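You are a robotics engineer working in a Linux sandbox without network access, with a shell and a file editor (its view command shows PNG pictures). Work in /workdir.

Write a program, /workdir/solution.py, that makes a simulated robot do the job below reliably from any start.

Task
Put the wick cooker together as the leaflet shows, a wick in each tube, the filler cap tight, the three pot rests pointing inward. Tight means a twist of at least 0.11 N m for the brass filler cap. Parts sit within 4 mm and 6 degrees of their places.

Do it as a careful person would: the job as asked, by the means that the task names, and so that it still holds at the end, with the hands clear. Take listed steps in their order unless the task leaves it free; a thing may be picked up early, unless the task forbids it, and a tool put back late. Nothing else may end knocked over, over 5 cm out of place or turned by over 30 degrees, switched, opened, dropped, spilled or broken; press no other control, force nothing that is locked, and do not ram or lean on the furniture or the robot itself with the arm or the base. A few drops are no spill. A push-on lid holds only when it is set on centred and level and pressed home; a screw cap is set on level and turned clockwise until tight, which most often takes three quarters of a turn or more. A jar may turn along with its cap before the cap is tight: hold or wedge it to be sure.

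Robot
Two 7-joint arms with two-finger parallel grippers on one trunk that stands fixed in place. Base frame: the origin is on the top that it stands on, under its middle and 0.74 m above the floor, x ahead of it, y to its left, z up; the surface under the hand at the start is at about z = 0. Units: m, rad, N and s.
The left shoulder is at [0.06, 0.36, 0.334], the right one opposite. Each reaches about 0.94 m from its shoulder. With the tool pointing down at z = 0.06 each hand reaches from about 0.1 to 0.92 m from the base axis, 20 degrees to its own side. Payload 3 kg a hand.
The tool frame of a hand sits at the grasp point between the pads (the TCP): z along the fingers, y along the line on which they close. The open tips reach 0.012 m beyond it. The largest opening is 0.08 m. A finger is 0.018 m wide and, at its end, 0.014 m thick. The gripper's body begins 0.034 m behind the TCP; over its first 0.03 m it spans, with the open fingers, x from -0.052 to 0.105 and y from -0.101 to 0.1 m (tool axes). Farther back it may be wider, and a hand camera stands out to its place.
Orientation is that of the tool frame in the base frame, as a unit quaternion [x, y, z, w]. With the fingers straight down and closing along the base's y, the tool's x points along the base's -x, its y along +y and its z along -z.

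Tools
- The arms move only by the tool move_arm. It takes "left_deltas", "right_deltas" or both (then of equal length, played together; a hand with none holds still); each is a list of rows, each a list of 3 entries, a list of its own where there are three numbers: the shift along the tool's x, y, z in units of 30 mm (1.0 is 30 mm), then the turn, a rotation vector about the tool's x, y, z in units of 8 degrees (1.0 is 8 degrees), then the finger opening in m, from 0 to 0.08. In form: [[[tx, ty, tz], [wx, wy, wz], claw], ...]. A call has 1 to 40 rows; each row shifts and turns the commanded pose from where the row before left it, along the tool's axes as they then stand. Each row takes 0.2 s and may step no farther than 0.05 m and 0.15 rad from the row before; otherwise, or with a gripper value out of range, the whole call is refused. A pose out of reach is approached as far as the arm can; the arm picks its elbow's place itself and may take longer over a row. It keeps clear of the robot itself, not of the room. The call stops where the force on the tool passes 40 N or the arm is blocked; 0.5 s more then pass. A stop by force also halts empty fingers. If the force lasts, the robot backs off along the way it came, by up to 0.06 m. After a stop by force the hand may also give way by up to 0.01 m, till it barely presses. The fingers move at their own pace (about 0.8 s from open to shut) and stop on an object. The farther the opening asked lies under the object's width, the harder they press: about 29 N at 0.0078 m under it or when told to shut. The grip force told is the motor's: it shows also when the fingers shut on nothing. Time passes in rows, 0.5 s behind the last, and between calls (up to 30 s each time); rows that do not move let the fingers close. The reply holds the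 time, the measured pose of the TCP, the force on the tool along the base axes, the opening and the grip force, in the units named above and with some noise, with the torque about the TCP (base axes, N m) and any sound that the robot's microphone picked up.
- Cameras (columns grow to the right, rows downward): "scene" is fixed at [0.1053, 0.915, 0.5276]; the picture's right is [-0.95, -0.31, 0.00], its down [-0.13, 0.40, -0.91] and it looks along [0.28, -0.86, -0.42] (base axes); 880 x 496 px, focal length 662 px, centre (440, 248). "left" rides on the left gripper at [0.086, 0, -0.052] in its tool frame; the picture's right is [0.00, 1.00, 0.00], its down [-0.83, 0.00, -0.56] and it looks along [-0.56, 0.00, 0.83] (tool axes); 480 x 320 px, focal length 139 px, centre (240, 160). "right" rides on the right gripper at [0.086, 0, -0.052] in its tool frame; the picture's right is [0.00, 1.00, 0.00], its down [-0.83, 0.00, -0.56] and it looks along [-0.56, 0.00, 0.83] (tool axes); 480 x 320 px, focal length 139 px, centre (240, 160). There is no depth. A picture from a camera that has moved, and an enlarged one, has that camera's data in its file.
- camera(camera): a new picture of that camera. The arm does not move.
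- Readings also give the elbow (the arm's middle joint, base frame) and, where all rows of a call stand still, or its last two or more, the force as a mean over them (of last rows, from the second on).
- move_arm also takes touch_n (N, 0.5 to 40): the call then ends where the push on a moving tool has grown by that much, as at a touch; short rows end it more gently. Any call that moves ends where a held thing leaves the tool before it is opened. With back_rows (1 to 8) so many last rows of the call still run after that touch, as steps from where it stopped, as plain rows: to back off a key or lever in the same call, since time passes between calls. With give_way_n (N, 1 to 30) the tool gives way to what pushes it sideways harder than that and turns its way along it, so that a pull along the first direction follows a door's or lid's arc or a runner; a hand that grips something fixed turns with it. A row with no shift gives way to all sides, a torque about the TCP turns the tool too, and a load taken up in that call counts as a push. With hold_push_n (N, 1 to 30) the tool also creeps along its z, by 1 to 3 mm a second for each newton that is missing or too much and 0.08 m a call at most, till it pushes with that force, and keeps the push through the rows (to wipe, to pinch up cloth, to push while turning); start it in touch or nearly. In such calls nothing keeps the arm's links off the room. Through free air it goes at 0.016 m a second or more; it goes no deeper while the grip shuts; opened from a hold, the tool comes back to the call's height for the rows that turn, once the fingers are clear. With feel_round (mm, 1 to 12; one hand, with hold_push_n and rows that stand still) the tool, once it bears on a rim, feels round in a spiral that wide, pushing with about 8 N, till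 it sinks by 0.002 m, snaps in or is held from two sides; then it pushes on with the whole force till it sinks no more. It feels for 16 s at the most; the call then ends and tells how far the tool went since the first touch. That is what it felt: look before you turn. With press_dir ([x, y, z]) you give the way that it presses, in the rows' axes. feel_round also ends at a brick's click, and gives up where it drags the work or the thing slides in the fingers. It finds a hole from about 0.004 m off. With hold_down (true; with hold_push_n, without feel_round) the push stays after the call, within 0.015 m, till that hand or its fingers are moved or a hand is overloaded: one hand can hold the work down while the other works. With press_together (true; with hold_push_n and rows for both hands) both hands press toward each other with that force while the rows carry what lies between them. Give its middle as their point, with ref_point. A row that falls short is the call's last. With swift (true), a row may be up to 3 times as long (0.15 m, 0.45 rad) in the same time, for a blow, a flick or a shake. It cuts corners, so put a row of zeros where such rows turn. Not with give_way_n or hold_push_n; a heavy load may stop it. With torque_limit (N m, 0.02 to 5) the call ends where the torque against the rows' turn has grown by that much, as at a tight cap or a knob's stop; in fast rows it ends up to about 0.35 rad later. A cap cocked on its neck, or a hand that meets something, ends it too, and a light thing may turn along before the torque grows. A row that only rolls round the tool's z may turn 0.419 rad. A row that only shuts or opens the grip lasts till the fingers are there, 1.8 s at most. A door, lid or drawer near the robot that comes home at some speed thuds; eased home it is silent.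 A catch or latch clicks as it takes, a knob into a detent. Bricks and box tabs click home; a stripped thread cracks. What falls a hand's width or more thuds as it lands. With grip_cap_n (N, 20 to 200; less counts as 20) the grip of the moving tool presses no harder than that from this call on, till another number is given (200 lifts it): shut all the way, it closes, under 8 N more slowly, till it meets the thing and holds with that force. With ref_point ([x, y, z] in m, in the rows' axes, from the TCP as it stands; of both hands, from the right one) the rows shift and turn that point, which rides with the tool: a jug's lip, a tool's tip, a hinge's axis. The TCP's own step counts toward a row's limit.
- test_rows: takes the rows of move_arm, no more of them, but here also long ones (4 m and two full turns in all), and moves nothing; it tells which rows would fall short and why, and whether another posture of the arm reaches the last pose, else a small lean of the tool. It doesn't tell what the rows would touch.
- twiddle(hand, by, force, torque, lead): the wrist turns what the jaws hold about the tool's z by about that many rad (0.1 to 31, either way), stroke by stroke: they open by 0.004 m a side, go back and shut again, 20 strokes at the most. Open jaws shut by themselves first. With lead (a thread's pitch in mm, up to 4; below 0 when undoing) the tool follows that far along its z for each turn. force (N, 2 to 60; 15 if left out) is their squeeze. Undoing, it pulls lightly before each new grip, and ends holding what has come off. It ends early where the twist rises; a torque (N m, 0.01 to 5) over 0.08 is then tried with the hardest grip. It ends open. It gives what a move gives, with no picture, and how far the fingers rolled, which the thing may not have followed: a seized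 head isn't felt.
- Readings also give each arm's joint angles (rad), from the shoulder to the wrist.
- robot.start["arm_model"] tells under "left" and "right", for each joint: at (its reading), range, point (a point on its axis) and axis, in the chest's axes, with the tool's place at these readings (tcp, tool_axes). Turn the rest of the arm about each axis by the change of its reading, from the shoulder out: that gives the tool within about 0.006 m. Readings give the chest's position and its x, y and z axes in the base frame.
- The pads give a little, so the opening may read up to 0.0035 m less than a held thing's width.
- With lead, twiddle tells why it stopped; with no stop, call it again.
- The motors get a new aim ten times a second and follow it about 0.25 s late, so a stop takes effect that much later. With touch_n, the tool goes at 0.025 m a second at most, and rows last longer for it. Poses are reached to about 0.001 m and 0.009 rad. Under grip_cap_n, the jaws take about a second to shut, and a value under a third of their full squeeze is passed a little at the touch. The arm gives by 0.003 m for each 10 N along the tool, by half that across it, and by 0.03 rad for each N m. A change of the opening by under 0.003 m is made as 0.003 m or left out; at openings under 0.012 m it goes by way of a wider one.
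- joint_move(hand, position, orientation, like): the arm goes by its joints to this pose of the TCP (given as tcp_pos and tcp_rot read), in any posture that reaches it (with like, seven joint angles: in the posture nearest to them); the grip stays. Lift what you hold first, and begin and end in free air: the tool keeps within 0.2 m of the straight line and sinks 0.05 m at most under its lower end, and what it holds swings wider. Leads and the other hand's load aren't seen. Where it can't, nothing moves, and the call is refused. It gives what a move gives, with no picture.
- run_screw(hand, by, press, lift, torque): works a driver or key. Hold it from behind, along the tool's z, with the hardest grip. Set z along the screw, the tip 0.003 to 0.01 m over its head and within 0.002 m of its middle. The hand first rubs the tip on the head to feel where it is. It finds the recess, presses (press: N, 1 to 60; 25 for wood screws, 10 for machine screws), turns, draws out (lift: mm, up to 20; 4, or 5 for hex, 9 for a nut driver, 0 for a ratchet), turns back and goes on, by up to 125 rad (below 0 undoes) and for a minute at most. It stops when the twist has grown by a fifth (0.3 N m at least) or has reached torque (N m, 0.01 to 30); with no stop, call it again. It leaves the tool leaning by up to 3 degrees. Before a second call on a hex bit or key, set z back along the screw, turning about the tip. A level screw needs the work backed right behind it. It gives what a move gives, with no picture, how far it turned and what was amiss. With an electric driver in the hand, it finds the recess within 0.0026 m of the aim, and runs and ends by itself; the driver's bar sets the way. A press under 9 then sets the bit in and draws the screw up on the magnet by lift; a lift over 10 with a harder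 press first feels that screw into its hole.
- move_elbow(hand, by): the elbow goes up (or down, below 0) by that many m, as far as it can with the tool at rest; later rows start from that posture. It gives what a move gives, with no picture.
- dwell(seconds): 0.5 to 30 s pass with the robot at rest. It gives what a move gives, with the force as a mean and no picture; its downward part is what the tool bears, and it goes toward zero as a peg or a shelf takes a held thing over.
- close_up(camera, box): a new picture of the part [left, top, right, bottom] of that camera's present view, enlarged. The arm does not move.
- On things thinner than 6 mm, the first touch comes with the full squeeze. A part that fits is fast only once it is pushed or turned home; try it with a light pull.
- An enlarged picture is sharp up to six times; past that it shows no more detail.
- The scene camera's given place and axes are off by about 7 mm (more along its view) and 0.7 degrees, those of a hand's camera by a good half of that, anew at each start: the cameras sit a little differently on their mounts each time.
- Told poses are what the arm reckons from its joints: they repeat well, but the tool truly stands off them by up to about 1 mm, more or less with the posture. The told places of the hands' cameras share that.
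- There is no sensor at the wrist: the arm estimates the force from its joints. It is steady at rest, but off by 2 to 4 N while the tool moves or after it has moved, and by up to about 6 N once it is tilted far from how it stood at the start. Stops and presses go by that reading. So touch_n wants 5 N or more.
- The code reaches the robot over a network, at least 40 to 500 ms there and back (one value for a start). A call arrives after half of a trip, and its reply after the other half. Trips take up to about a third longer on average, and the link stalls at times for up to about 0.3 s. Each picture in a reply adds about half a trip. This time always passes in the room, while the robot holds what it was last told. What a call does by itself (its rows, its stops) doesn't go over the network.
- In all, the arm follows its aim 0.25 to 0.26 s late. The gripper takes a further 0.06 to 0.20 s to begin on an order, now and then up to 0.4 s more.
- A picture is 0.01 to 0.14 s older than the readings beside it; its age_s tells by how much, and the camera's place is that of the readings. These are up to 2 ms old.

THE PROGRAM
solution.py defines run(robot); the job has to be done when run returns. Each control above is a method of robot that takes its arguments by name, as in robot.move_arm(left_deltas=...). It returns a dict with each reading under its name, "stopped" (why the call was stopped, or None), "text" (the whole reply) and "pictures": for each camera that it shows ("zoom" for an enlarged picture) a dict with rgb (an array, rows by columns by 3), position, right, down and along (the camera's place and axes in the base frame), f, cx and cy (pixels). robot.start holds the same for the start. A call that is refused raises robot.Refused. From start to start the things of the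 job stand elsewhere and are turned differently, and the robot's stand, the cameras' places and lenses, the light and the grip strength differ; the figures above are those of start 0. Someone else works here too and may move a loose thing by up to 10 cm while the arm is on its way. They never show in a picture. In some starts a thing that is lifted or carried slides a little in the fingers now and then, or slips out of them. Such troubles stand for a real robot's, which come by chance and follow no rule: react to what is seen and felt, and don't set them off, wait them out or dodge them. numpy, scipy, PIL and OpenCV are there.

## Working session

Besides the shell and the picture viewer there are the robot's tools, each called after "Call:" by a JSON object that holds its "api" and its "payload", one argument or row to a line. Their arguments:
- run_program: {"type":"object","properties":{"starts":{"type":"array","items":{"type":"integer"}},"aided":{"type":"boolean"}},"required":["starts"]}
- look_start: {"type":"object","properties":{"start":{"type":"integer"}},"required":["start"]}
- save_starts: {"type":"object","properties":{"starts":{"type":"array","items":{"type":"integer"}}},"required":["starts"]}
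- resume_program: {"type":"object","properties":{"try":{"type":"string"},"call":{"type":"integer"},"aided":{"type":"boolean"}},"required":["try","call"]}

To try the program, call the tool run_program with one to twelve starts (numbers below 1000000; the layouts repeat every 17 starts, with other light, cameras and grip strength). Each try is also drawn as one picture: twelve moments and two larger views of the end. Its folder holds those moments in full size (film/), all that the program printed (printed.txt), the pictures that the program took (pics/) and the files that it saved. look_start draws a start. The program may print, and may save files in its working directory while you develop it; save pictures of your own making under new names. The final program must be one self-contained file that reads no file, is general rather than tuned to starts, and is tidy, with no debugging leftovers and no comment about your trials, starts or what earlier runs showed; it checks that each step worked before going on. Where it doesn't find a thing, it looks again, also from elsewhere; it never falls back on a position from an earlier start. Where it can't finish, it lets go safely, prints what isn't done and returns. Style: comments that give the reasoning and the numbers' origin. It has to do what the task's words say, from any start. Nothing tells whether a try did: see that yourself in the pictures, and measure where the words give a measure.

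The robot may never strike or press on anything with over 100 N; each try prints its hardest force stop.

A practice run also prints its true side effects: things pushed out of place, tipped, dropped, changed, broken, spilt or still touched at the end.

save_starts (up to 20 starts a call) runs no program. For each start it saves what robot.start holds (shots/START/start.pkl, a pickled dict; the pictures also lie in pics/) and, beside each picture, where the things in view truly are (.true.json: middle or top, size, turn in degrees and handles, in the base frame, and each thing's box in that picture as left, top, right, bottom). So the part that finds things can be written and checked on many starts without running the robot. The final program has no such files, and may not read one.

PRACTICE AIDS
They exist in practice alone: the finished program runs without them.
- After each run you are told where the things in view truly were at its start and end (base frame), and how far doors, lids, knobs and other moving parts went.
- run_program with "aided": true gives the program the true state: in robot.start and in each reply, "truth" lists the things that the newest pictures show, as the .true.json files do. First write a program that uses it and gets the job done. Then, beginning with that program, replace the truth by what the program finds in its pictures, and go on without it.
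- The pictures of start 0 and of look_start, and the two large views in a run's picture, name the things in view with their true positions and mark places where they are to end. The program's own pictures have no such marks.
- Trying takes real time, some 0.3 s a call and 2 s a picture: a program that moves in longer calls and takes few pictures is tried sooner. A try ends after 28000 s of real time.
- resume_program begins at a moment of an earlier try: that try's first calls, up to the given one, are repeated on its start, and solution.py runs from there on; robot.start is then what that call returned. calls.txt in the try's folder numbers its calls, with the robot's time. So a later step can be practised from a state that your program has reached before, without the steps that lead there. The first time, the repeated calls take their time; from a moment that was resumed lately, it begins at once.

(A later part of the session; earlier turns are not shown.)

```bash
cd /workdir && cat src/f_room.py; cat build.py xd.py x40.py
```

```text
# ----------------------------------------------------------------------------------------------
# Keeping clear
# ----------------------------------------------------------------------------------------------
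# The hand as boxes in the tool frame: from (x, |y|, z) to (x, |y|, z). A finger's y counts from its pad.
FINGER = np.array([[-.009, 0, -.007, .009, .014, .012],
                   [-.011, .001, -.02, .011, .021, -.007],
                   [-.011, .003, -.035, .011, .029, -.02]])
BODY = np.array([[-.022, -.102, -.06, .022, .102, -.034],  # the palm
                 [-.031, -.102, -.11, .031, .102, -.06],
                 [-.035, -.1, -.15, .035, .1, -.11],  # the flange, with its buttons and its cable
                 [-.045, -.03, -.265, .045, .03, -.11],  # the last joint's housing
                 [-.03, -.045, -.265, .03, .045, -.11],
                 [-.054, -.018, -.087, -.03, .018, -.046],  # a box on the back of the hand
                 [.03, -.007, -.105, .085, .007, -.065],  # the camera's stalk
                 [.075, -.014, -.087, .11, .014, -.049]])  # the camera
FRONT_WALL, RIGHT_WALL = .365, -.585  # from the board's middle, with 15 mm to spare
TALLEST = .14  # a pot rest in its holder
TALLEST_LOOSE = .1  # the wind shield, as the tallest thing that someone may set down elsewhere


def corners(boxes):
    points = np.array([box[[x, y, z]] for box in boxes for x in (0, 3) for y in (1, 4) for z in (2, 5)])
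    return np.r_[points, points * [1, -1, 1]]


def box_gap(boxes, points):
    """How far the nearest of these points is from the boxes; below 0 if one is inside."""
    folded = np.c_[points[:, 0], np.abs(points[:, 1]), points[:, 2]][:, None]
    out = np.maximum(boxes[:, :3] - folded, folded - boxes[:, 3:])
    return np.min(np.linalg.norm(np.maximum(out, 0), axis=2) + np.minimum(out.max(2), 0), initial=1.)


def ball_gap(middles, radii, points):
    return np.min(np.linalg.norm(points[:, None] - middles, axis=2) - radii, initial=1.)


class Clearance:
    """How far an arm stays from all else.

    The fingers may touch `target`; nothing may go below `floor`. The other arm is taken to be parked by
    then, unless this is about a move that begins `now`.
    """

    def __init__(self, bench, arm, opening, target=None, floor=0., now=False):
        self.bench, self.arm, self.floor = bench, arm, floor
        self.fingers, self.hull = FINGER + [0, opening / 2, 0] * 2, corners(BODY)
        self.load = arm.load.shape if arm.load and not target else None
        if self.load:
            self.hull = np.r_[self.hull, around(arm.hold, self.load.radius, 0, self.load.height)]
        other = bench.other(arm)
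        idle = other.joints[None] if now else other.postures([bench.parking(other)])[0]
        self.points = np.r_[bench.obstacles(target, arm.load), other.poses(idle)[0](corners(BODY))]
        self.target = target.skin() if target else np.zeros((0, 3))
        self.idle = other.links(idle)[0]
        # Upright cylinders (middle, radius, top): the arms' feet and the trunk's mast.
        self.posts = [(each.pivots[0][:2], radius, top) for each in bench.arms for radius, top in ((.1, .2), (.07, .33))]
        self.posts.append((np.zeros(2), .06, 2.))

    def room(self, points):
        """The distance of points from the floor, the board and the leaflet that stands behind it."""
        x, y, z = np.moveaxis(self.bench.board.inverse()(points), -1, 0)
        board = np.maximum.reduce([np.abs(x) - BOARD_HALF[0], np.abs(y) - BOARD_HALF[1], z - BOARD_TOP])
        leaflet = np.maximum.reduce([(z - 1.4 * (x - .163)) / 1.72, z - .27, np.abs(y) - .3])
        return np.minimum.reduce([z - self.floor, board, leaflet])

    def far_gaps(self, joints):
        """For each posture, how far the hand and the arm stay from the walls and from the robot itself."""
        (p, R), links = self.arm.chain(joints)[2:], self.arm.links(joints)
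        outer = np.concatenate([self.hull @ R.transpose(0, 2, 1) + p[:, None], links[:, 5:]], 1)
        x, y, _ = np.moveaxis(self.bench.board.inverse()(outer), -1, 0)
        gaps = [FRONT_WALL - x, y - RIGHT_WALL]
        gaps += [np.maximum(np.linalg.norm(outer[..., :2] - middle, axis=2) - radius, outer[..., 2] - top)
                 for middle, radius, top in self.posts]
        gaps += [np.linalg.norm(outer - links[:, ball, None], axis=2) - ARM_RADII[ball] for ball in range(3)]
        # The robot stops 2 to 4 cm short of its other arm.
        gaps += [np.linalg.norm(outer - middle, axis=2) - radius - .025 for middle, radius in zip(self.idle, ARM_RADII)]
        return np.min(np.minimum.reduce(gaps) - np.r_[np.zeros(len(self.hull)), ARM_RADII[5:]], 1)

    def load_gap(self, points):
        """How far these points of the tool's frame are from a cylinder round what the hand carries."""
        if not self.load:
            return 1.
        x, y, z = self.arm.hold.inverse()(points).T
        return np.min(np.maximum.reduce([np.hypot(x, y) - self.load.radius, -z, z - self.load.height]), initial=1.)

    def gaps(self, joints):
        """For each posture, the gap of the fingers and that of the rest of the arm with what it carries."""
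        tips, radii, gaps = corners(self.fingers), ARM_RADII[-4:], []
        for p, R, wrist in zip(*self.arm.chain(joints)[2:], self.arm.links(joints)[:, -4:]):
            hull = self.hull @ R.T + p
            reached = np.r_[hull, wrist, [p]]
            near = self.points[np.all((self.points > reached.min(0) - .08) & (self.points < reached.max(0) + .08), 1)]
            local = (near - p) @ R
            gaps.append((min(box_gap(self.fingers, local[np.abs(local).max(1) < .11]), self.room(tips @ R.T + p).min()),
                         min(box_gap(BODY, np.r_[local, (self.target - p) @ R]), self.load_gap(local),
                             self.room(hull).min(), ball_gap(wrist, radii, near), np.min(self.room(wrist) - radii))))
        return np.minimum(gaps, self.far_gaps(joints)[:, None] + [1, 0])


class Bench:
    """What is known of the work place, and moves that keep clear of it."""

    def __init__(self, arms):
        self.arms = arms
        self.board = Pose([.36, 0, 0])  # a cautious stand-in until the board has been seen
        self.tank, self.parts = None, []
        self.holders = np.zeros((0, 3))
        self.floor = TALLEST  # ways across stay above this, since not all below is known

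    def other(self, arm):
        return self.arms[arm is self.arms[0]]

    def things(self):
        for arm in self.arms:
            if arm.load:
                arm.load.pose = arm.tool @ arm.hold
        return [part for part in self.parts if not part.lost] + [self.tank] * bool(self.tank)

    def obstacles(self, *but):
        """Points on all that is known to stand about, but for these things."""
        return np.vstack([thing.skin() for thing in self.things() if thing not in but] + [self.holders])

    def ground(self, point):
        """The height of what a thing at this point would stand on."""
        radius = np.linalg.norm((point - self.tank.pose.p)[:2])
        on_board = np.all(np.abs(self.board.inverse()(point)[:2]) < BOARD_HALF)
        return BOARD_TOP * on_board + max(TANK_TOP * (radius < .102), PLATE_TOP * (radius < .06))

    def mounted(self):
        return [part for part in self.parts if part.seat]

    def move_tank(self, pose):
        self.tank.pose = pose
        for part in self.mounted():
            part.pose = pose @ part.seat

    def route(self, arm, goal, detours):
        """The lowest way to the goal: straight up, across by the joints, straight down."""
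        clearance, ways = Clearance(self, arm, arm.jaw, floor=self.floor, now=True), []
        at_goal = arm.postures([goal])[0][0]
        for detour in detours:
            for height in np.arange(.13, .47, .03):
                stops = [pose.shifted(max(height - pose.p[2], 0) * UP) for pose in [arm.aim] + detour + [goal]]
                joints, room = arm.postures(stops)
                if arm.aim.p[2] >= height:
                    joints[0], room[0] = arm.joints, 1.
                if room.min() > 0 and clearance.gaps(joints[-1:]).min() > -.01:
                    rise, descent = (clearance.far_gaps(np.linspace(low, high, 8))
                                     for low, high in ((arm.joints, joints[0]), (at_goal, joints[-1])))
                    if rise.min() < min(0, rise[0] - .001) or descent.min() < min(0, descent[0] - .001):
                        continue
                    path = np.vstack([np.linspace(first, last, 14) for first, last in zip(joints, joints[1:])])
                    gaps = clearance.gaps(path).min(1)
                    if gaps.min() > .015:
                        return stops, joints
                    if gaps.min() > min(0, gaps[0] - .001):
                        ways.append((gaps[1:].min() - .01 * height, stops, joints))
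        if not ways:
            raise Trouble('there is no clear way for the %s arm' % arm.side)
        return max(ways, key=lambda way: way[0])[1:]  # near a wall or an arm's foot, no way is wide

    def follow(self, arm, stops, joints):
        if stops[0].p[2] > arm.aim.p[2] + .001:
            try:
                arm.go(stops[0])
            except Stop:  # the elbow may have strayed; by the joints it comes back upright
                arm.swing_to(stops[0], joints[0])
        for pose, first, last in zip(stops[1:], joints, joints[1:]):
            # Short swings keep the robot to the path that was checked.
            postures = np.linspace(first, last, int(np.abs(last - first)[:6].max()) + 2)[1:]
            for waypoint, posture in zip(arm.poses(postures)[:-1] + [pose], postures):
                before = arm.aim, arm.joints
                try:
                    arm.swing_to(waypoint, posture)
                except Stop:
                    arm.swing_to(*before)  # away from whatever may be in the way
                    raise

    def travel(self, arm, goal):
        """Go to a pose anywhere. The robot may refuse a swing that it finds too tight; then go by a wider way."""
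        open_air = [Pose([.42, .8 * arm.pivots[0][1], .42], tool_rotation(0))]
        try:
            self.follow(arm, *self.route(arm, goal, [[], open_air]))
        except Refusal:
            self.follow(arm, *self.route(arm, goal, [open_air]))
        if arm.aim.p[2] > goal.p[2] + .001:
            arm.go(goal, .005, touch_n=10.)

    def parking(self, arm):
        """Where an arm waits: high up, and turned such that its wide shoulder points away from the board."""
        yaw = -.5 * np.sign(arm.pivots[0][1])
        return Pose(arm.pivots[0] + .3 * heading(yaw) + .47 * UP, tool_rotation(yaw))

    def park(self, arm):
        if np.linalg.norm(arm.aim.p - self.parking(arm).p) > .02:
            self.travel(arm, self.parking(arm))

    def take_turn(self, arm):
        self.park(self.other(arm))

    def hidden(self, points, eyes, subject=None):
        """For each eye, the share of these points that things other than the subject hide."""
        hidden = np.zeros((len(eyes), len(points)), bool)
        for thing in self.things():
            if thing is not subject and not any(thing is arm.load for arm in self.arms):
                hidden |= thing.hides(points[None], np.array(eyes)[:, None])
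        return hidden.mean(1)

    def viewpoints(self, arm, middle, distance):
        """Tool poses in reach from which the camera has `middle` in sight, clear of the fingertips."""
        poses = []
        # The tool leans back by the first angle; the second is that from the fingers' axis to the line of sight.
        for lean, off_axis in np.radians([(0, 28), (-45, 17)]):
            for yaw in np.radians(np.arange(0, 360, 15)):
                R = tool_rotation(yaw, lean)
                sight = R @ [-np.sin(off_axis), 0, np.cos(off_axis)]
                poses += [Pose(middle - scale * distance * sight - R @ arm.eye.p, R) for scale in (1, 1.25, 1.6)]
        poses = [pose for pose in poses if pose.p[2] > self.floor + .028]
        joints, room = arm.postures(poses)
        return [pose for pose, spare in zip(poses, room) if spare > .1], joints[room > .1]

    def look(self, arm, points, distance, count=1, subject=None, unlike=()):
        """Pictures of these points from `count` sides, which also differ from the eyes in `unlike`."""
        self.take_turn(arm)
        middle = (points.min(0) + points.max(0)) / 2
        poses, joints = self.viewpoints(arm, middle, distance)
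        views, unlike = [], [unit(eye - middle) for eye in unlike]
        if not poses:
            return views
        eyes = np.array([pose(arm.eye.p) for pose in poses])
        steepness = np.array([pose.R[2, 2] for pose in poses])
        cost = 8 * np.linalg.norm(eyes - middle, axis=1) / distance
        if subject:
            cost += 10 * self.hidden(subject.sketch(), eyes, subject)
        clearance, failures = Clearance(self, arm, arm.jaw, floor=self.floor), 0
        while len(views) < count and np.isfinite(cost).any() and failures < 4:
            apart = [np.linalg.norm(unit(eyes - middle) - way, axis=1) for way in unlike]
            apart = np.min(apart + [np.full(len(eyes), .7)], 0)
            # The same wrist angle in every view would leave a camera's mount poorly known.
            alike = sum(.5 * (np.abs(steepness - view.tool.R[2, 2]) < .05) for view in views)
            best = np.argmin(cost + .5 * np.linalg.norm(joints - arm.joints, axis=1) - 8 * apart + alike)
            cost[best] = np.inf
            if clearance.gaps(joints[best, None]).min() > .016:
                try:
                    self.travel(arm, poses[best])
                except Trouble:
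                    failures += 1
                    continue
                views.append(arm.picture(points))
                unlike.append(unit(eyes[best] - middle))
        return views
import glob,sys
parts=[open(f).read().strip('\n') for f in sorted(glob.glob('/workdir/src/*.py'))]
text='\n\n\n'.join(parts)+'\n'
if 'final' not in sys.argv: text+=open('/workdir/debug_tail.py').read()
open('/workdir/solution.py','w').write(text)
print(len(text.splitlines()),'lines')
"""python xd.py kinds drops share seed [force]: drop practice build"""
import sys,glob
k,d,sh,seed=sys.argv[1:5]
x=open('x40.py').read().replace('= KINDS','= %r'%k.split(',')).replace('DROPS','(%s,)'%d).replace('SHARE',sh).replace('SEED',seed).replace('retry(4','retry(6')
if 'force' in sys.argv: x+=open('x41.py').read()
open('solution.py','w').write('\n\n'.join(open(f).read() for f in sorted(glob.glob('src/*.py')))+'\n'+x+open('debug_tail.py').read())
# practice: let go of parts on the way, to have fallen ones to recover; grip some too high, as if they had slid
_KINDS = KINDS
_rng = np.random.default_rng(SEED)
_steps = leaflet_steps
_swing, _drop = Arm.swing_to, {'due': False}
def _swing_to(arm, pose, joints):
    if arm.load and _drop['due']:
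        _drop['due'] = False
        j = arm.joints + _rng.uniform(.05, SHARE) * (joints - arm.joints)
        _swing(arm, arm.poses(j[None])[0], j)
        if arm.load.kind != 'rest': arm.go(Pose(arm.aim.p, turn(.4 * heading(_rng.uniform(0, 6.3))) @ arm.aim.R))
        print('DROP', arm.load.kind, arm.tool.p)
        arm.set_jaw(min(arm.grip + .012, .08)); arm.set_jaw(0)
    _swing(arm, pose, joints)
Arm.swing_to = _swing_to
_loose = Job.loose
Job.loose = lambda s, kind: [p for p in _loose(s, kind) if p.lies()] or _loose(s, kind)
def run(robot):
    job = Job(robot)
    job.get_ready()
    todo, steps = list(_KINDS), []
    for s in job.steps:
        if s.kind in todo: todo.remove(s.kind); steps.append(s)
    for n, step in enumerate(steps):
        _drop['due'] = n in DROPS
        try: retry(4, job.mount, step)
        except Trouble as t:
            print('FAILED', step.kind, t)
            for arm in job.arms:
                if arm.load: job.set_down(arm)
    for arm in job.arms: job.bench.park(arm)
```

```bash
cd /workdir && cp -r src src_bak9 && cat ed.py t67.py t46.py && awk 'length>120{print FILENAME":"FNR": "length}' src/*.py
```

```text
def edit(p,*pairs):
    s=open(p).read()
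    for a,b in pairs:
        assert s.count(a)==1,(p,s.count(a),a)
        s=s.replace(a,b)
    open(p,'w').write(s)
def swap(p,a,b,new):
    """replace from the start of a up to the start of b (None: to the end)"""
    s=open(p).read(); assert s.count(a)==1,(a,s.count(a)); i=s.index(a); j=len(s) if b is None else s.index(b,i+1)
    open(p,'w').write(s[:i]+new+s[j:])
"""python t67.py S kind x y dx dy [edge]: map of the surroundings and the plan"""
import sys,fake,time,numpy as np,cv2
s=int(sys.argv[1]); kind=sys.argv[2]; x,y,dx,dy=map(float,sys.argv[3:7])
class Done(BaseException): pass
def tweak(G,board,parts):
    Pose,turn,UP,Part=G['Pose'],G['turn'],G['UP'],G['Part']; Job=G['Job']; ch=Job.choose
    def c2(j,step):
        L=j.loose(step.kind); b=j.bench
        if len(L)==1 and step.kind==kind:
            p=L[0]; z=board.R@[dx,dy,0]; z/=np.linalg.norm(z); p.pose=Pose(board([x,y,.008+p.shape.flat]),np.c_[np.cross(UP,z),UP,z])@Pose(-p.shape.height/2*UP)
            im=np.full((800,900,3),255,np.uint8); px=lambda P:np.c_[450-(P[:,1]-p.middle()[1])*2000,400-(P[:,0]-p.middle()[0])*2000].astype(int)
            O=b.obstacles(p); O=O[np.argsort(O[:,2])]
            for q,zz in zip(px(O),O[:,2]): cv2.circle(im,tuple(map(int,q)),2,(0,160,0) if zz<.05 else (0,140,255) if zz<.08 else (0,0,255),-1)
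            for q in px(p.skin()): cv2.circle(im,tuple(map(int,q)),2,(0,0,0),-1)
            for n in range(3):
                r=j.plan_fallen(p,step,j.arms); print('grip',bool(r))
                if r: break
                try: arm,st,way=j.plan_push(p)
                except G['Trouble'] as t: print(t); break
                print(arm.side,st.p,way,st.R[:,2]); u=way/np.linalg.norm(way); k=int(round((np.linalg.norm(way)-.004)/.008))
                pt,w,ps=min([q for q in G['pushes'](p) if q[1]@u>.99],key=lambda q:np.linalg.norm(np.cross(q[0]-st.p,u)[2])); p.pose=ps[min(k,len(ps))-1]
                for q in px(p.skin())+0: pass
            cv2.imwrite('v/m.png',im); raise Done
        return ch(j,step)
    Job.choose=c2
try: fake.dry(s,tweak=tweak)
except Done: pass
"""how often a part that has fallen on its way to the tank can be planned for"""
import sys,fake,time,numpy as np
from scipy.spatial import KDTree
def tweak(G,board,parts):
    rng=np.random.default_rng(s); Pose,turn,UP,Part=G['Pose'],G['turn'],G['UP'],G['Part']
    Job=G['Job']; ch=Job.choose; homes={}
    def c2(j,step):
        L=j.loose(step.kind); b=j.bench; homes.setdefault(step.kind,[p.pose.p.copy() for p in L])
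        if step.kind in K and len(L)==1:
            p=L[0]; keep=p.pose; res=[]; t=time.time()
            pts=np.vstack([t.skin() for t in b.things() if t is not p]+[b.holders]); tree=KDTree(pts[pts[:,2]<.07][:,:2])
            while len(res)<N:
                h=homes[step.kind][rng.integers(len(homes[step.kind]))]
                at=(h+rng.uniform(0,.7)*(b.tank.pose.p-h))*[1,1,0]+np.r_[rng.normal(0,.03,2),0]; at[2]=b.ground(at)+p.shape.flat
                p.pose=Pose(at,turn(UP*rng.uniform(0,6.3))@turn([rng.choice([-1,1])*np.pi/2,0,0]))@Pose(-p.shape.height/2*UP)
                dense=p.pose(np.r_[p.shape.creases[:,:3],np.linspace(0,p.shape.height,40)[:,None]*UP])
                if at[2]>.045 or tree.query(dense[:,:2])[0].min()<(.003 if p.kind=='rest' else p.shape.flat): continue
                if p.kind=='rest' and rng.random()<.4: 
                    p.pose=Pose(at*[1,1,0]+.033*UP,turn(UP*(np.arctan2(board.R[1,0],board.R[0,0])-np.pi/2+rng.normal(0,.3)))@turn([np.pi/2-.3,0,0]))@Pose(-.064*UP,turn(-UP*np.pi/2))
                    if tree.query(p.skin()[:,:2])[0].min()<.003: continue
                d0=(board.inverse()(at).round(3),(p.pose.R[:,2]@board.R).round(2)); tag='-'
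                for n in range(4):
                    r=j.plan_fallen(p,step,j.arms)
                    if r: tag=str(n) if n else '.'; break
                    try: arm,st,way=j.plan_push(p)
                    except G['Trouble']: tag='x'; break
                    u=way/np.linalg.norm(way); k=int(round((np.linalg.norm(way)-.004)/.008))
                    pt,w,ps=min([q for q in G['pushes'](p) if q[1]@u>.99],key=lambda q:np.linalg.norm(np.cross(q[0]-st.p,u)[2]))
                    p.pose=ps[min(k,len(ps))-1]
                res.append(tag)
                if tag in '-x' and V: print('   ',step.kind,*d0,tag,flush=True)
            print(s,step.kind,''.join(res),'%.0fs'%(time.time()-t),flush=True); p.pose=keep
        return ch(j,step)
    Job.choose=c2
V='v' in sys.argv; K=sys.argv[1].split(','); N=24
for s in map(int,[a for a in sys.argv[2:] if a!='v']): fake.dry(s,tweak=tweak)
src/b_arm.py:96: 121
src/b_arm.py:198: 122
src/c_parts.py:145: 121
src/d_see.py:107: 124
src/d_see.py:141: 125
src/e_find.py:29: 126
src/e_find.py:67: 121
src/f_room.py:56: 121
src/g_job.py:61: 123
src/g_job.py:361: 121
src/g_job.py:658: 124
```

```bash
cd /workdir && cat src/c_parts.py src/d_see.py
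```

```text
# ----------------------------------------------------------------------------------------------
# The kit. Sizes are in metres, measured in close-up pictures. A part's frame has its origin in
# the middle of its foot and z along its axis; a rest's x points along its arm, the tank's x at
# its filler neck.
# ----------------------------------------------------------------------------------------------
class Shape:
    """A part as the edges that a camera sees of it, and as points that a hand has to keep off."""

    def __init__(self, height, radius):
        self.height, self.radius = height, radius
        self.flat, self.girth = radius, 2 * radius  # lying on its side: the height of its axis, and its width
        self.creases = np.zeros((0, 13))  # point, direction, the two faces' normals, always visible
        self.barrels = []
        self.screens = []  # cylinders that block the sight: middle, radius, low, high, hollow
        self.skin = np.zeros((0, 3))

    def crease(self, points, along, first_face, second_face, marked):
        """Add edge points. A marked edge shows against the part itself, any other only in outline."""
        columns = np.broadcast_arrays(points, along, first_face, second_face)
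        self.creases = np.vstack([self.creases, np.c_[np.hstack(columns), np.full(len(points), marked)]])

    def ring(self, radius, z, face=UP, marked=True, at=(0., 0., 0.)):
        out = heading(np.linspace(0, 2 * np.pi, int(16 + 900 * radius), endpoint=False))
        self.crease(at + radius * out + z * UP, np.cross(UP, out), face, out, marked)
        return self

    def line(self, first, last, first_face=UP, second_face=UP, marked=True, pitch=.003):
        count = int(np.linalg.norm(last - first) / pitch) + 2
        shares = np.linspace(0, 1, count + 2)[1:-1, None]
        self.crease(first + shares * (last - first), unit(last - first), first_face, second_face, marked)

    def loop(self, pose, half_x, half_y, pitch=.003):
        corners = pose(np.array([[1, 1, 0], [-1, 1, 0], [-1, -1, 0], [1, -1, 0]]) * [half_x, half_y, 0])
        for first, last in zip(corners, np.roll(corners, 1, 0)):
            self.line(first, last, pitch=pitch)

    def drum(self, radius, low, high, marked=False, hollow=False):
        """A cylinder, with `marked` for its top edge."""
        self.barrels.append((radius, low, high))
        self.screens.append((np.zeros(3), radius, low, high, hollow))
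        return self.ring(radius, high, UP, marked).ring(radius, low, -UP, False).bulk(radius, low, high)

    def bulk(self, radius, low, high, at=(0., 0., 0.)):
        """Points on a cylinder's wall, close enough together that no finger passes between them."""
        around = radius * heading(np.linspace(0, 2 * np.pi, int(6 + 1200 * radius), endpoint=False))
        levels = np.linspace(high, low, int((high - low) / .012) + 1)
        self.skin = np.vstack([self.skin] + [at + around + z * UP for z in levels])
        return self

    def edges(self, eye):
        """Points on the edges that show from `eye`, and the edges' directions."""
        point, along, first, second = np.split(self.creases[:, :12], 4, axis=1)
        facing = np.array([np.sum(face * (eye - point), 1) > 0 for face in (first, second)])
        shown = np.where(self.creases[:, 12] > 0, facing.any(0), facing[0] != facing[1])
        points, directions = [point[shown]], [along[shown]]
        for radius, low, high in self.barrels:
            if np.hypot(*eye[:2]) > 1.2 * radius:
                levels = np.linspace(low, high, int((high - low) / .003) + 3)[1:-1, None] * UP
                for side in (1, -1):
                    grazing = np.arctan2(eye[1], eye[0]) + side * np.arccos(radius / np.hypot(*eye[:2]))
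                    points.append(radius * heading(grazing) + levels)
                    directions.append(np.tile(UP, (len(levels), 1)))
        return np.vstack(points), np.vstack(directions)

    def hides(self, points, eye):
        """Which points the part hides from the eye, all in its own frame."""
        ray = eye - points
        rise = np.where(np.abs(ray[..., 2]) < 1e-9, 1e-9, ray[..., 2])
        hidden = np.zeros(rise.shape, bool)
        for middle, radius, low, high, hollow in self.screens:
            start, flat = (points - middle)[..., :2], ray[..., :2]
            # The stretch of each ray that lies between the cylinder's foot and top.
            first, last = np.clip(np.sort([(z - points[..., 2]) / rise for z in (low, high)], 0), .015, 1)
            nearest = np.clip(-np.sum(start * flat, -1) / (np.sum(flat**2, -1) + 1e-12), first, last)
            inside = [np.linalg.norm(start + t[..., None] * flat, axis=-1) < radius for t in (nearest, first, last)]
            hidden |= (last > first) & inside[0] & ~(hollow & inside[1] & inside[2])
        return hidden


def sleeve_shape(inner, outer, height):
    return Shape(height, outer).drum(outer, 0, height, marked=True, hollow=True).ring(inner, height)


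def rest_shape():
    """A flat iron angle, 5 mm thick: a leg 12 mm wide and a tapering arm. Bevels take .3 mm off its outline."""
    shape = Shape(.128, .04)
    shape.flat, shape.girth = .0025, .012
    outline = [(-5.7, 0), (5.7, 0), (5.7, 110), (39.7, 116.5), (39.7, 127.7), (-5.7, 127.7)]
    corners = np.insert(outline, 1, 0, axis=1) / 1000
    ends, half = np.roll(corners, -1, 0), np.array([0, .0023, 0])
    outs = unit(np.cross(half, ends - corners))
    for first, last, out, out_before in zip(corners, ends, outs, np.roll(outs, 1, 0)):
        for side in (half, -half):
            shape.line(first + side, last + side, unit(side), out, marked=False)
        shape.line(first - half, first + half, out, out_before, marked=False, pitch=.001)
    shape.skin = np.vstack([shape.creases[::2, :3], corners])
    shape.screens = [(np.array([x, 0, 0]), .006, .112 * (x > 0), .128, False) for x in (0, .012, .023, .034)]
    return shape


BOARD_TOP, BOARD_HALF = .008, np.array([.15, .36])
TANK_TOP, PLATE_TOP, TUBE_TOP, SOCKET_TOP, NECK_TOP = .055, .065, .108, .085, .0695
TUBE_BORE = .00525
NECK = np.array([.087, 0., 0.])
TUBES = .038 * heading(np.radians([30, 90, 150, 210, 270, 330]))
SOCKETS = [Pose(.085 * heading(angle), turn(UP * (angle + np.pi))) for angle in np.radians([60, 180, 300])]


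def tank_shape():
    shape = Shape(TUBE_TOP, .106).ring(.007, NECK_TOP, at=NECK).bulk(.01, NECK_TOP, NECK_TOP, NECK)
    for tube in TUBES:
        shape.ring(TUBE_BORE, TUBE_TOP, at=tube).ring(.0075, TUBE_TOP, at=tube).bulk(.0075, PLATE_TOP, TUBE_TOP, tube)
    shape.screens = [(tube, .0075, PLATE_TOP, TUBE_TOP, False) for tube in TUBES]
    shape.screens += [(socket.p, .01, TANK_TOP, SOCKET_TOP, False) for socket in SOCKETS]
    shape.screens.append((np.zeros(3), .102, 0, TANK_TOP, False))
    for socket in SOCKETS:
        shape.loop(socket.shifted(SOCKET_TOP * UP), .0073, .0038)
        shape.loop(socket.shifted(SOCKET_TOP * UP), .0095, .006)
        shape.bulk(.01, TANK_TOP, SOCKET_TOP, socket.p)
    shape.ring(.0625, .0625, marked=False).ring(.0625, TANK_TOP, -UP, marked=False)
    shape.ring(.1018, TANK_TOP).ring(.1065, .004, -UP, marked=False)
    for radius in np.arange(.102, 0, -.016):
        shape.bulk(radius, *2 * [TANK_TOP if radius > .0625 else PLATE_TOP + .009 * (radius < .025)])
    return shape.bulk(.106, 0, .048)


def board_shape():
    shape = Shape(BOARD_TOP, .39)
    shape.loop(Pose(BOARD_TOP * UP), *BOARD_HALF, pitch=.012)
    return shape


SHAPES = {
    'board': board_shape(),
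    'tank': tank_shape(),
    'cap': Shape(.016, .0134).drum(.0133, .0008, .0158, marked=True).bulk(.006, .016, .016),
    'wick': Shape(.066, .0045).drum(.0045, .0015, .0647).ring(.003, .066, marked=False),
    'narrow': sleeve_shape(.0264, .0289, .0845),
    'wide': sleeve_shape(.0472, .0495, .0845),
    'shield': sleeve_shape(.064, .0663, .092),
    'spreader': Shape(.026, .03).drum(.03, .0097, .0115).drum(.007, .014, .026, marked=True).bulk(.018, .0115, .0115),
    'rest': rest_shape(),
    'holder': Shape(.025, .02).drum(.02, -.01, .025),  # wider than it is, to cover a foot that is not yet well known
}
FALLS_AS = {'wick': 'cotton', 'narrow': 'iron', 'rest': 'iron'}  # the parts that are taller than wide, and their colours


class Part:
    """A thing of the job, and where it was last seen."""

    def __init__(self, kind, pose):
        self.kind, self.shape, self.pose = kind, SHAPES[kind], pose
        self.seat = None  # its pose in the tank's frame, once it is mounted
        self.lost = False  # whether it has fallen or been moved since

    def lies(self):
        return self.kind in FALLS_AS and abs(self.pose.R[2, 2]) < .9

    def middle(self):
        return self.pose(self.shape.height / 2 * UP)

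    def skin(self):
        return self.pose(self.shape.skin)

    def sketch(self):
        return self.skin()[::len(self.shape.skin) // 20 + 1]

    def hides(self, points, eye):
        own = self.pose.inverse()
        return self.shape.hides(own(points), own(eye))
# ----------------------------------------------------------------------------------------------
# Seeing
# ----------------------------------------------------------------------------------------------
def camera_pose(picture):
    axes = np.array([picture['right'], picture['down'], picture['along']]).T
    return Pose(picture['position'], Rotation.from_matrix(axes).as_matrix())


class View:
    """A picture of a hand's camera, with what is needed to look up points of the room in it."""

    def __init__(self, picture, arm):
        self.arm, self.opening = arm, arm.width
        # The camera's axes are told more finely than the tool's. Its place, though, lies up to 1 mm off
        # what the tool's readings imply, and those are what the arm is steered by.
        self.tool = Pose(arm.tool.p, camera_pose(picture).R @ arm.eye.R.T)
        self.told = self.tool @ arm.eye
        self.f, self.centre = picture['f'], np.array([picture['cx'], picture['cy']]) - .5
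        # In logarithms a colour cast or a shadow is a mere offset; the 6 keeps the grain of black in bounds.
        self.logs = cv2.GaussianBlur(np.log(picture['rgb'].astype(np.float32) + 6), (0, 0), .6)

    def camera(self, mount=None):
        mount = self.arm.mount if mount is None else mount
        return self.told @ Pose(mount[:3], turn(mount[3:]))

    def pixels(self, points, mount=None):
        local = self.camera(mount).inverse()(points)
        return self.centre + self.f * local[..., :2] / np.maximum(local[..., 2:], .005)

    def sample(self, points):
        at = self.pixels(points).astype(np.float32)
        return cv2.remap(self.logs, at, None, cv2.INTER_LINEAR, borderMode=cv2.BORDER_REPLICATE)

    def shows(self, points):
        """Which points lie in the picture and not behind the fingers or the palm."""
        at = self.pixels(points)
        shown = np.all((at > 2) & (at < np.array(self.logs.shape[1::-1]) - 3), -1)
        eye = self.tool.inverse()(self.camera().p)
        ray = self.tool.inverse()(points) - eye
        for x in (.01, 0., -.01):  # the fingers' front, middle and back
            share = (x - eye[0]) / np.minimum(ray[..., 0], -1e-6)
            side, z = np.abs(eye[1] + share * ray[..., 1]) - self.opening / 2, eye[2] + share * ray[..., 2]
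            above_pad = np.maximum(-.007 - z, 0)
            finger = (z < .0135) & (side > .2 * above_pad - .001) & (side < .016 + .6 * above_pad)
            shown &= ~((share < 1.1) & (finger | (z < -.031)))
        return shown

    def edge_offsets(self, points, along, reach):
        """Search across each model edge: the way searched, how far along it an edge lies, and its contrast."""
        ray = points - self.camera().p
        across = unit(np.cross(along, ray))
        pixel = np.median(ray @ self.camera().R[:, 2]) / self.f
        reach = max(reach, 2.5 * pixel)
        step = max(pixel / 2, reach / 16)
        offsets = step * np.arange(-int(reach / step) - 3, int(reach / step) + 4)
        strip = points[:, None] + offsets[:, None] * across[:, None]
        profile = sum(np.exp(self.sample(strip + k * min(2 * pixel, .0007) * along[:, None])) for k in (-1, 0, 1))
        profile /= profile.mean(1, keepdims=True)  # logarithms would pull a blurred edge to its dark side
        contrast = np.linalg.norm(profile[:, 4:] + profile[:, 3:-1] - profile[:, 1:-3] - profile[:, :-4], axis=2) / 2
        before, here, after, offsets = contrast[:, :-2], contrast[:, 1:-1], contrast[:, 2:], offsets[3:-3]
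        merit = (here >= np.maximum(before, after)) * np.sqrt(here) * np.exp(-1.5 * (offsets / reach)**2)
        best = np.arange(len(points)), merit.argmax(1)
        before, here, after = before[best], here[best], after[best]
        vertex = np.clip(.5 * (after - before) / np.maximum(2 * here - before - after, 1e-6), -.5, .5)
        return across, offsets[best[1]] + step * vertex, here * (merit[best] > 0), pixel


class Fit:
    """Draws a part's outline onto the edges in some views.

    `slack` is how far the part's pose may be off: three shifts and three turns in `frame`. Edges that
    `others` hide are left out. `support` is the share of the outline that the pictures bear out.
    """

    def __init__(self, part, views, slack, frame=None, others=()):
        self.part, self.views, self.slack = part, views, np.maximum(slack, 1e-7)
        self.frame = frame or Pose(part.middle())
        self.others = [other for other in others if other is not part]
        self.change, self.support = np.zeros(6), 0.

    def pose(self, change=None):
        change = self.change if change is None else change
        return self.frame @ Pose(change[:3], turn(change[3:])) @ self.frame.inverse() @ self.part.pose

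    def outline(self, view, pose):
        eye = view.camera().p
        points, along = self.part.shape.edges(pose.inverse()(eye))
        used = view.shows(pose(points))
        for other in self.others:
            used &= ~other.hides(pose(points), eye)
        return view, points[used], along[used]

    def descend(self, change, reach):
        """Follow the nearest edges from this start, looking ever less far; keep the result if it is the best."""
        borne = []
        for scale in np.geomspace(reach, .0007, 4):
            outlines = [self.outline(view, self.pose(change)) for view in self.views]
            for _ in range(2):
                pose, borne = self.pose(change), []
                normal, pull = np.diag(self.slack**-2.), -change * self.slack**-2.
                for view, points, along in (outline for outline in outlines if len(outline[1]) > 8):
                    across, offset, contrast, pixel = view.edge_offsets(pose(points), along @ pose.R.T, scale)
                    spread = max(scale / 3, pixel * .7)
                    # Grain gives contrasts up to .03; neighbouring points err alike, hence the 2 in the weight.
                    found = ramp(contrast, .03, .1)
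                    weight = found / (1 + (offset / spread)**2)**2 / (2 * spread)**2
                    J = np.c_[across @ self.frame.R, np.cross(pose(points) - self.frame(change[:3]), across) @ self.frame.R]
                    normal, pull = normal + J.T @ (J * weight[:, None]), pull + J.T @ (weight * offset)
                    borne.append(found * (np.abs(offset) < max(.0005, pixel)))
                change = change + np.linalg.solve(normal, pull)
        support = np.concatenate(borne).mean() if borne else 0.
        if support > self.support + .01:
            self.change, self.support = change, support
        return self

    def search(self, reach=.004):
        """Try starts all over the slack, then hop by a wall's thickness: a rim has two edges to mistake."""
        def hop(steps, reach, enough):
            best = self.change
            for step in steps:
                if self.support < enough and np.abs(step * [1, 1, 1, .05, .05, .05]).max() > .002:
                    self.descend(best + step, reach)
            return best is not self.change

        axes, wall = np.r_[np.eye(6), -np.eye(6)], np.r_[np.minimum(self.slack[:3], .0023), np.zeros(3)]
        self.descend(np.zeros(6), reach)
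        hop(1.5 * axes * self.slack, reach, .87)
        hop(np.random.default_rng(0).normal(size=(16, 6)) * self.slack - self.change, reach, .75)
        while hop(axes * wall, .0015, .87):
            pass
        return self


def tint(view, logs):
    """Red and blue against green, and lightness against the board, with the camera's cast taken out."""
    red, green, blue = np.moveaxis(logs - view.arm.cast, -1, 0)
    return red - green, blue - green, green


# What the things measure as (red, blue, light): board (-.3, .33, 0), bench (0, -.11, .5), enamel
# (-.5, -.2, any), brass (.22, -.9, any), cotton (0, 0, .5), iron (0, 0, -.5), or (-.2, .25, -.9) where it mirrors the board.
BOARD_LOGS = np.array([-.3, 0., .33])
COLOURS = {
    'blue': lambda red, blue, light: ramp(blue - red, .35, .5),
    'green': lambda red, blue, light: ramp(-red, .08, .18) * ramp(blue, .08, -.02),
    'brass': lambda red, blue, light: ramp(-blue - red, .3, .5) * ramp(red, -.08, .05),
    'cotton': lambda red, blue, light: ramp(light, -.1, .15) * ramp(np.abs(red), .22, .12) * ramp(blue, -.1, -.05),
    'iron': lambda red, blue, light: ramp(light + .7 * (np.abs(red) + np.abs(blue)), .05, -.2) * ramp(blue, -.15, -.05),
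}


def colour_cast(view):
    """The camera's cast and brightness, from the board, which is by far the largest blue thing."""
    blueness = view.logs[..., 2] - view.logs[..., 0]
    blue = (blueness > .4) & (view.logs[..., 2] - view.logs[..., 1] > .12)
    if blue.mean() < .01:
        raise Trouble('the blue board is not in sight')
    return np.median(view.logs[blue], 0) - BOARD_LOGS


class Chart:
    """The views redrawn as seen from straight above, level by level, where they agree on what is there."""

    def __init__(self, views, middle, half, pitch=.002):
        self.views, self.pitch = views, pitch
        xs, ys = (np.arange(m - h, m + h, pitch) for m, h in zip(middle, np.broadcast_to(half, 2)))
        self.grid = np.stack(np.meshgrid(xs, ys, [0.], indexing='ij'), -1)[:, :, 0]
        self.levels = {}

    def level(self, z):
        z = round(z, 3)
        if z not in self.levels:
            points = self.grid + z * UP
            self.levels[z] = [(view, view.sample(points), view.shows(points)) for view in self.views]
        return self.levels[z]

    def mean(self, z, measure):
        total = sum(measure(view, logs) * shown for view, logs, shown in self.level(z))
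        return total / np.maximum(sum(shown for _, _, shown in self.level(z)), min(1.5, len(self.views)))

    def colour(self, name, z):
        return self.mean(z, lambda view, logs: COLOURS[name](*tint(view, logs))).astype(np.float32)

    def grain(self, z):
        """Edges as complex numbers of twice their normal's angle, so that their sign drops out."""
        def measure(view, logs):
            slope = cv2.Sobel(logs, -1, 0, 1) + 1j * cv2.Sobel(logs, -1, 1, 0)
            square = (slope**2).sum(2)
            return square / (np.abs(square) + .6)
        return self.mean(z, measure)

    def gather(self, image, offsets, weights=1.):
        """The mean of the image over these offsets from every place."""
        cells = np.round(np.asarray(offsets)[:, :2] / self.pitch).astype(int)
        size = np.abs(cells).max()
        kernel = np.zeros((2 * size + 1, 2 * size + 1), np.float32)
        np.add.at(kernel, tuple((cells + size).T), weights / len(cells))
        return cv2.filter2D(image.astype(np.float32), -1, kernel, borderType=cv2.BORDER_CONSTANT)

    def peaks(self, score, least, apart, count):
        """The cells of the best scores, at least `apart` from each other."""
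        score = score.copy()
        for _ in range(count):
            cell = np.unravel_index(score.argmax(), score.shape)
            if score[cell] < least:
                return
            yield cell
            score[np.linalg.norm(self.grid - self.grid[cell], axis=2) < apart] = -1
```

```bash
cd /workdir && cat src/e_find.py
```

```text
# ----------------------------------------------------------------------------------------------
# Finding things
# ----------------------------------------------------------------------------------------------
def disc(radius):
    return np.r_[circle(radius, 16), circle(radius / 2, 8)]


def blob_score(chart, colour, levels, inside, outside):
    """How well a patch of this colour stands out at these heights. Squaring favours what all views agree on."""
    images = [chart.colour(colour, z)**2 for z in levels]
    return np.mean([chart.gather(image, inside) - chart.gather(image, outside) for image in images], 0)


def rim_score(chart, radius, z):
    """How much of a circle of this radius is drawn by edges that run along it."""
    grain, around = chart.grain(z), circle(radius, 120)
    twice = np.exp(2j * np.arctan2(around[:, 1], around[:, 0]))
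    score = chart.gather(grain.real, around, twice.real) + chart.gather(grain.imag, around, twice.imag)
    return cv2.GaussianBlur(score, (0, 0), .002 / chart.pitch)


def guesses(kind, chart, count, base=BOARD_TOP):
    """Rough poses for a thing of this kind that stands at the height `base`, the likeliest first."""
    shape = SHAPES[kind]
    top, yaws, least = base + shape.height, np.zeros(1), .6
    if kind == 'board':
        yaws, least = np.radians(np.arange(-20, 21, 2)), .3
        border = shape.creases[:, :3]
        scores = [blob_score(chart, 'blue', [BOARD_TOP], (border * [.9, .96, 0]) @ spin.T, (border * [1.1, 1.04, 0]) @ spin.T)
                  for spin in turn(yaws[:, None] * UP)]
    elif kind == 'tank':
        least = .2
        scores = [blob_score(chart, 'green', [BOARD_TOP + TANK_TOP], np.r_[circle(.098), circle(.072)],
                             np.r_[circle(.106), circle(.058)])]
    elif kind == 'cap':
        scores, least = [blob_score(chart, 'brass', [top - .004], disc(.009), circle(.021))], .45
    elif kind == 'spreader':
        scores = [blob_score(chart, 'iron', [base + .01], disc(.023), circle(.038))]
    elif kind == 'wick':
        scores = [blob_score(chart, 'cotton', top - np.array([.003, .013, .023]), disc(.003), circle(.009))]
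    elif kind == 'rest':
        yaws, least = np.radians(np.arange(0, 360, 10)), .35
        leg = blob_score(chart, 'iron', top - np.array([.03, .05, .07]), disc(.003), circle(.014))
        arm = np.arange(0, .04, .002)[:, None] * [1, 0, 0]
        flanks = np.r_[arm + [0, .01, 0], arm - [0, .01, 0], [[.05, 0, 0]] * 8, [[-.016, 0, 0]] * 8]
        scores = [(leg + blob_score(chart, 'iron', [top - .004], arm @ spin.T, flanks @ spin.T)) / 2
                  for spin in turn(yaws[:, None] * UP)]
    else:
        least = .4
        scores = [np.max([rim_score(chart, shape.radius - .0013, top + z) for z in (-.008, -.002, .004)], 0)]
    scores = np.array(scores)
    for cell in chart.peaks(scores.max(0), least, .025, count):
        yaw = yaws[scores[:, cell[0], cell[1]].argmax()]
        yield Part(kind, Pose(chart.grid[cell] + base * UP * (kind != 'board'), turn(UP * yaw)))


def lying_postures(kind):
    """The ways that a part comes to lie: the slope of its axis, the height of its middle, its roll about the axis."""
    shape = SHAPES[kind]
    level = [(0, shape.flat + z) for z in np.arange(0, .08, .008)]
    propped = [(slope, shape.flat + BOARD_TOP + shape.height / 2 * abs(np.sin(slope)))
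               for slope in (.3, .55, .8, -.3, -.55, -.8)]
    if kind != 'rest':
        return [(slope, z, 0) for slope, z in level + propped]
    # A rest lies on either face, with its arm up on something, or on edge, on its foot and its arm's tip.
    return ([(slope, z, roll) for slope, z in level + propped for roll in (0, np.pi)]
            + [(0, BOARD_TOP + .006, roll) for roll in np.radians([45, 90, 135])] + [(.3, BOARD_TOP + .025, -np.pi / 2)])


def lying_guesses(kind, chart, count):
    """Rough poses of a thing that lies on its side, on the bench or on top of something."""
    shape, rest = SHAPES[kind], kind == 'rest'
    half = shape.height / 2
    along, aside = np.linspace(.004 - half, half - .004, 24)[:, None] * UP, np.array([shape.girth / 2, 0, 0])
    flanks = np.vstack([along[:20 if rest else 24] + side * (aside + [.005, 0, 0]) for side in (1, -1)])
    images = [chart.colour(FALLS_AS[kind], shape.flat + z)**2 for z in np.arange(0, .12, .008)]
    score, best, poses = np.zeros(chart.grid.shape[:2]), np.zeros(chart.grid.shape[:2], int), []
    for (slope, z, roll), yaw in product(lying_postures(kind), np.radians(np.arange(0, 360 if rest else 180, 9))):
        if rest:
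            arm = np.linspace(.008, .038, 12)[:, None] * heading(roll) + (half - .006) * UP
            inside, outside = np.r_[along, arm], np.r_[flanks, arm + .012 * UP, arm - .016 * UP]
        else:
            inside = np.r_[along + .4 * aside, along - .4 * aside]
            outside = np.vstack([flanks] + [(half + .007) * UP, -(half + .007) * UP] * 8)
        pose = Pose(z * UP, turn(UP * yaw) @ turn([np.pi / 2 - slope, 0, 0]))
        points = pose(np.r_[inside, outside])
        weights = np.r_[np.full(len(inside), 1 / len(inside)), np.full(len(outside), -1 / len(outside))]
        levels = np.clip(np.round((points[:, 2] - shape.flat) / .008).astype(int), 0, len(images) - 1)
        match = sum(chart.gather(images[level], points[on], weights[on] * on.sum())
                    for level in set(levels) for on in [levels == level])
        score, best = np.maximum(score, match), np.where(match > score, len(poses), best)
        poses.append(pose @ Pose(-half * UP, turn(UP * roll)))
    for cell in chart.peaks(score, .3, .025, count):
        yield Part(kind, poses[best[cell]].shifted(chart.grid[cell]))


# How far (rad) a thing leans when it stands across the board's edge, or in its holder.
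LEAN = {'cap': .3, 'spreader': .17, 'narrow': .14, 'wide': .1, 'shield': .07, 'wick': .02, 'rest': .04}


def locate_lying(part, views, others, ground, reach):
    """Fit a fallen part, both as lying flat on the ground and as propped up somehow."""
    shape, rest = part.shape, part.kind == 'rest'
    middle, axes = part.middle(), turn(UP * np.arctan2(part.pose.R[1, 2], part.pose.R[0, 2]))
    free = Fit(part, views, [.004, .004, .006, .5 * rest, .15, .08], Pose(middle, axes), others).search(reach)
    middle[2] = ground(middle) + shape.flat
    if free.pose()(shape.height / 2 * UP)[2] > middle[2] + .015:
        return free
    R = turn(-swing(part.pose.R @ unit(UP @ part.pose.R * [not rest, 1, 0]))) @ part.pose.R
    flat = Part(part.kind, Pose(middle, R) @ Pose(-shape.height / 2 * UP))
    flat = Fit(flat, views, [.004, .004, .0005, 0, 0, .08], others=others).search(reach)
    return flat if flat.support > free.support - .08 else free


def locate(part, views, others, ground, reach=.005):
    """Fit a loose part near its rough pose. A standing one is tilted about the feature that it was found by."""
    kind, others = part.kind, [other for other in others if other is not part]
    if part.lies():
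        return locate_lying(part, views, others, ground, reach)
    if kind in ('wick', 'rest'):  # the rim of its holder must not be taken for its foot
        others.append(Part('holder', part.pose))
    pivot = (.01 if kind == 'spreader' else part.shape.height) * UP
    slack = [.004, .004, .003, LEAN[kind], LEAN[kind], .08 * (kind == 'rest')]
    free = Fit(part, views, slack, Pose(part.pose(pivot)), others).search(reach)
    found, at = free.pose(), free.pose()(pivot)
    # A small tilt or rise is hard to tell from none, and none is far more likely. Only a rest leans in its
    # holder, towards its heavy arm.
    R, turns = np.eye(3), [0, 0, 0]
    if kind == 'rest':
        R, turns = turn(-np.arcsin(found.R[2, 1]) * found.R[:, 0]) @ found.R, [0, LEAN[kind], LEAN[kind]]
    height = ground(at) + pivot[2] * R[2, 2]
    if R[:, 2] @ found.R[:, 2] < np.cos(.15) or abs(height - at[2]) > .015:
        return free
    level = Part(kind, Pose(np.r_[at[:2], height], R) @ Pose(-pivot))
    level = Fit(level, views, [.002, .002, .0005] + turns, Pose(level.middle(), R), others).search(.003)
    return level if level.support > free.support - .08 else free


def strip_end(view, inside, beyond):
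    """The point between these two at which an evenly coloured strip ends, if it shows an end."""
    line = np.linspace(inside, beyond, int(np.linalg.norm(view.pixels(inside) - view.pixels(beyond))) + 10)
    aside = unit(np.cross(beyond - inside, inside - view.camera().p))
    light = cv2.blur(np.exp(view.sample(line + np.linspace(-.001, .001, 5)[:, None, None] * aside)), (3, 5))[2]
    change = np.linalg.norm(np.log(light[6:] / light[:-6]), axis=1) * view.shows(line[6:])
    marked = change > .11 + 2 * change[:len(change) // 5].mean()  # more than the strip's own grain and sheen
    first = np.argmax(marked)
    steepest = np.linalg.norm(light[6:] - light[:-6], axis=1)[first:first + 7].argmax()
    return line[3 + first + steepest] if marked.any() else None


def rest_ends(rest, eye):
    """Seen edge on, a rest shows only two ends: that of its top and that of its leg. Each with a way across it."""
    side = np.sign(rest.pose.inverse()(eye)[0])
    ends = ([.017 - .023 * side, 0, .128], [-.014 * side, 0, 0]), ([.006 * side, 0, 0], [0, 0, -.025])
    return [(rest.pose(end), rest.pose.R @ way) for end, way in ends]


def rest_by_ends(rest, views, slack, frame):
    """How a rest hangs in its own plane, from a view of each of its two ends."""
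    eye = views[0].camera().p
    normal, pull = np.diag(np.array(slack)**-2.), np.zeros(6)
    for view, (end, way) in zip(views, rest_ends(rest, eye)):
        seen = strip_end(view, end - way, end + way)
        if seen is not None:
            across = unit(np.cross(rest.pose.R[:, 1], seen - eye)) / .0003  # about a pixel
            row = np.r_[across @ frame.R, np.cross(end - frame.p, across) @ frame.R]
            normal, pull = normal + np.outer(row, row), pull + row * (across @ (seen - end))
    return Fit(rest, views, slack, frame).pose(np.linalg.solve(normal, pull))


def tube_mouth(view, near):
    """The middle of the dark hole at `near`: it ends where the light is halfway up to that of the brass rim."""
    rays, radii = circle(1, 24), np.arange(.001, .009, .00005)
    for _ in range(5):
        light = np.exp(view.sample(near + radii[:, None] * rays[:, None])[..., 0])
        rim = radii[(light > (light.max(1) + light.min(1))[:, None] / 2).argmax(1)]
        near = near + 1.6 * np.mean(rim[:, None] * rays, 0)
    return near if rim.std() < .0004 and .0033 < rim.mean() < .0066 else None  # blur makes a hole look smaller


def sight_tubes(view, middle):
    """Where the empty tubes' mouths seem to lie. A camera that is 2 cm off along its view errs by 14 % in size."""
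    def glint(view, logs):
        return COLOURS['brass'](*tint(view, logs)) * ramp(tint(view, logs)[2], -1, 0)

    chart = Chart([view], middle, .09, .001)
    brass = chart.mean(middle[2] + TUBE_TOP, glint)
    rings = cv2.dilate(chart.gather(brass, circle(.0064)) - chart.gather(brass, circle(.003)), np.ones((5, 5)))
    rings = cv2.blur(rings, (3, 3))
    stars = [size * TUBES @ turn(UP * angle).T
             for size, angle in product((1, .93, 1.07, .86, 1.14), np.radians(np.arange(0, 60, 2)))]
    scores = np.array([chart.gather(rings, star) for star in stars])
    for cell in chart.peaks(scores.max(0), .1, 1, 1):
        star = chart.grid[cell] + stars[scores.argmax(0)[cell]] + (middle[2] + TUBE_TOP) * UP
        mouths = [tube_mouth(view, near) for near in star]
        return np.array([mouth for mouth in mouths if mouth is not None])
    return np.zeros((0, 3))


def solve_mount(views, middle):
    """The camera's shift and turn on its mount that make all views agree on the tubes, and the tank's pose."""
    seen = [(view, sight_tubes(view, middle)) for view in views]
    seen = [(view, mouths) for view, mouths in seen if len(mouths) == 6]
    if len(seen) < 4:
        raise Trouble('the tubes could not be made out')
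    spoke = seen[0][1][0] - seen[0][1].mean(0)
    first = Pose(middle, turn(UP * (np.arctan2(spoke[1], spoke[0]) - np.pi / 6)))
    sightings = []
    for view, mouths in seen:
        order = np.argmax(TUBES @ first.R.T @ (mouths - mouths.mean(0)).T, 1)
        sightings.append((view, view.pixels(mouths[order])))

    def placed(x):
        return Pose(first.p + x[6:9], first.R @ turn(UP * x[9]))

    def misses(x):
        mouths = placed(x)(TUBES + TUBE_TOP * UP)
        off = [(view.pixels(mouths, x[:6]) - pixels) * .15 / view.f / .0002 for view, pixels in sightings]
        return np.r_[np.ravel(off), x[:3] / .01, x[3:6] / .02, x[8] / .002]

    result = least_squares(misses, np.zeros(10), x_scale=.001)
    if result.fun[:-7].std() > 2:
        raise Trouble('the views of the tubes do not agree')
    return result.x[:6], placed(result.x)


def turn_tank(tank, views, others=()):
    """Fit the tank whichever way it is turned: brass shows at its neck, with the cap on or off."""
    chart = Chart(views, tank.pose.p, .12)
    brass = chart.colour('brass', BOARD_TOP + NECK_TOP)
    brass = chart.gather(brass, np.r_[circle(.008), circle(.01)]) - chart.gather(brass, circle(.02))
    spokes = chart.grid - tank.pose.p
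    fits = []
    for cell in chart.peaks(brass * (np.abs(np.linalg.norm(spokes[..., :2], axis=2) - NECK[0]) < .008), .12, .03, 3):
        turned = Part('tank', Pose(tank.pose.p, turn(UP * np.arctan2(spokes[cell][1], spokes[cell][0]))))
        # A fit that is a third of a turn off matches all but the neck, so the brass counts too.
        fits.append((Fit(turned, views, [.003, .003, .0005, 0, 0, .03], others=others).search(), brass[cell]))
    return max(fits, key=lambda pair: pair[0].support + .3 * pair[1], default=[None])[0]
```

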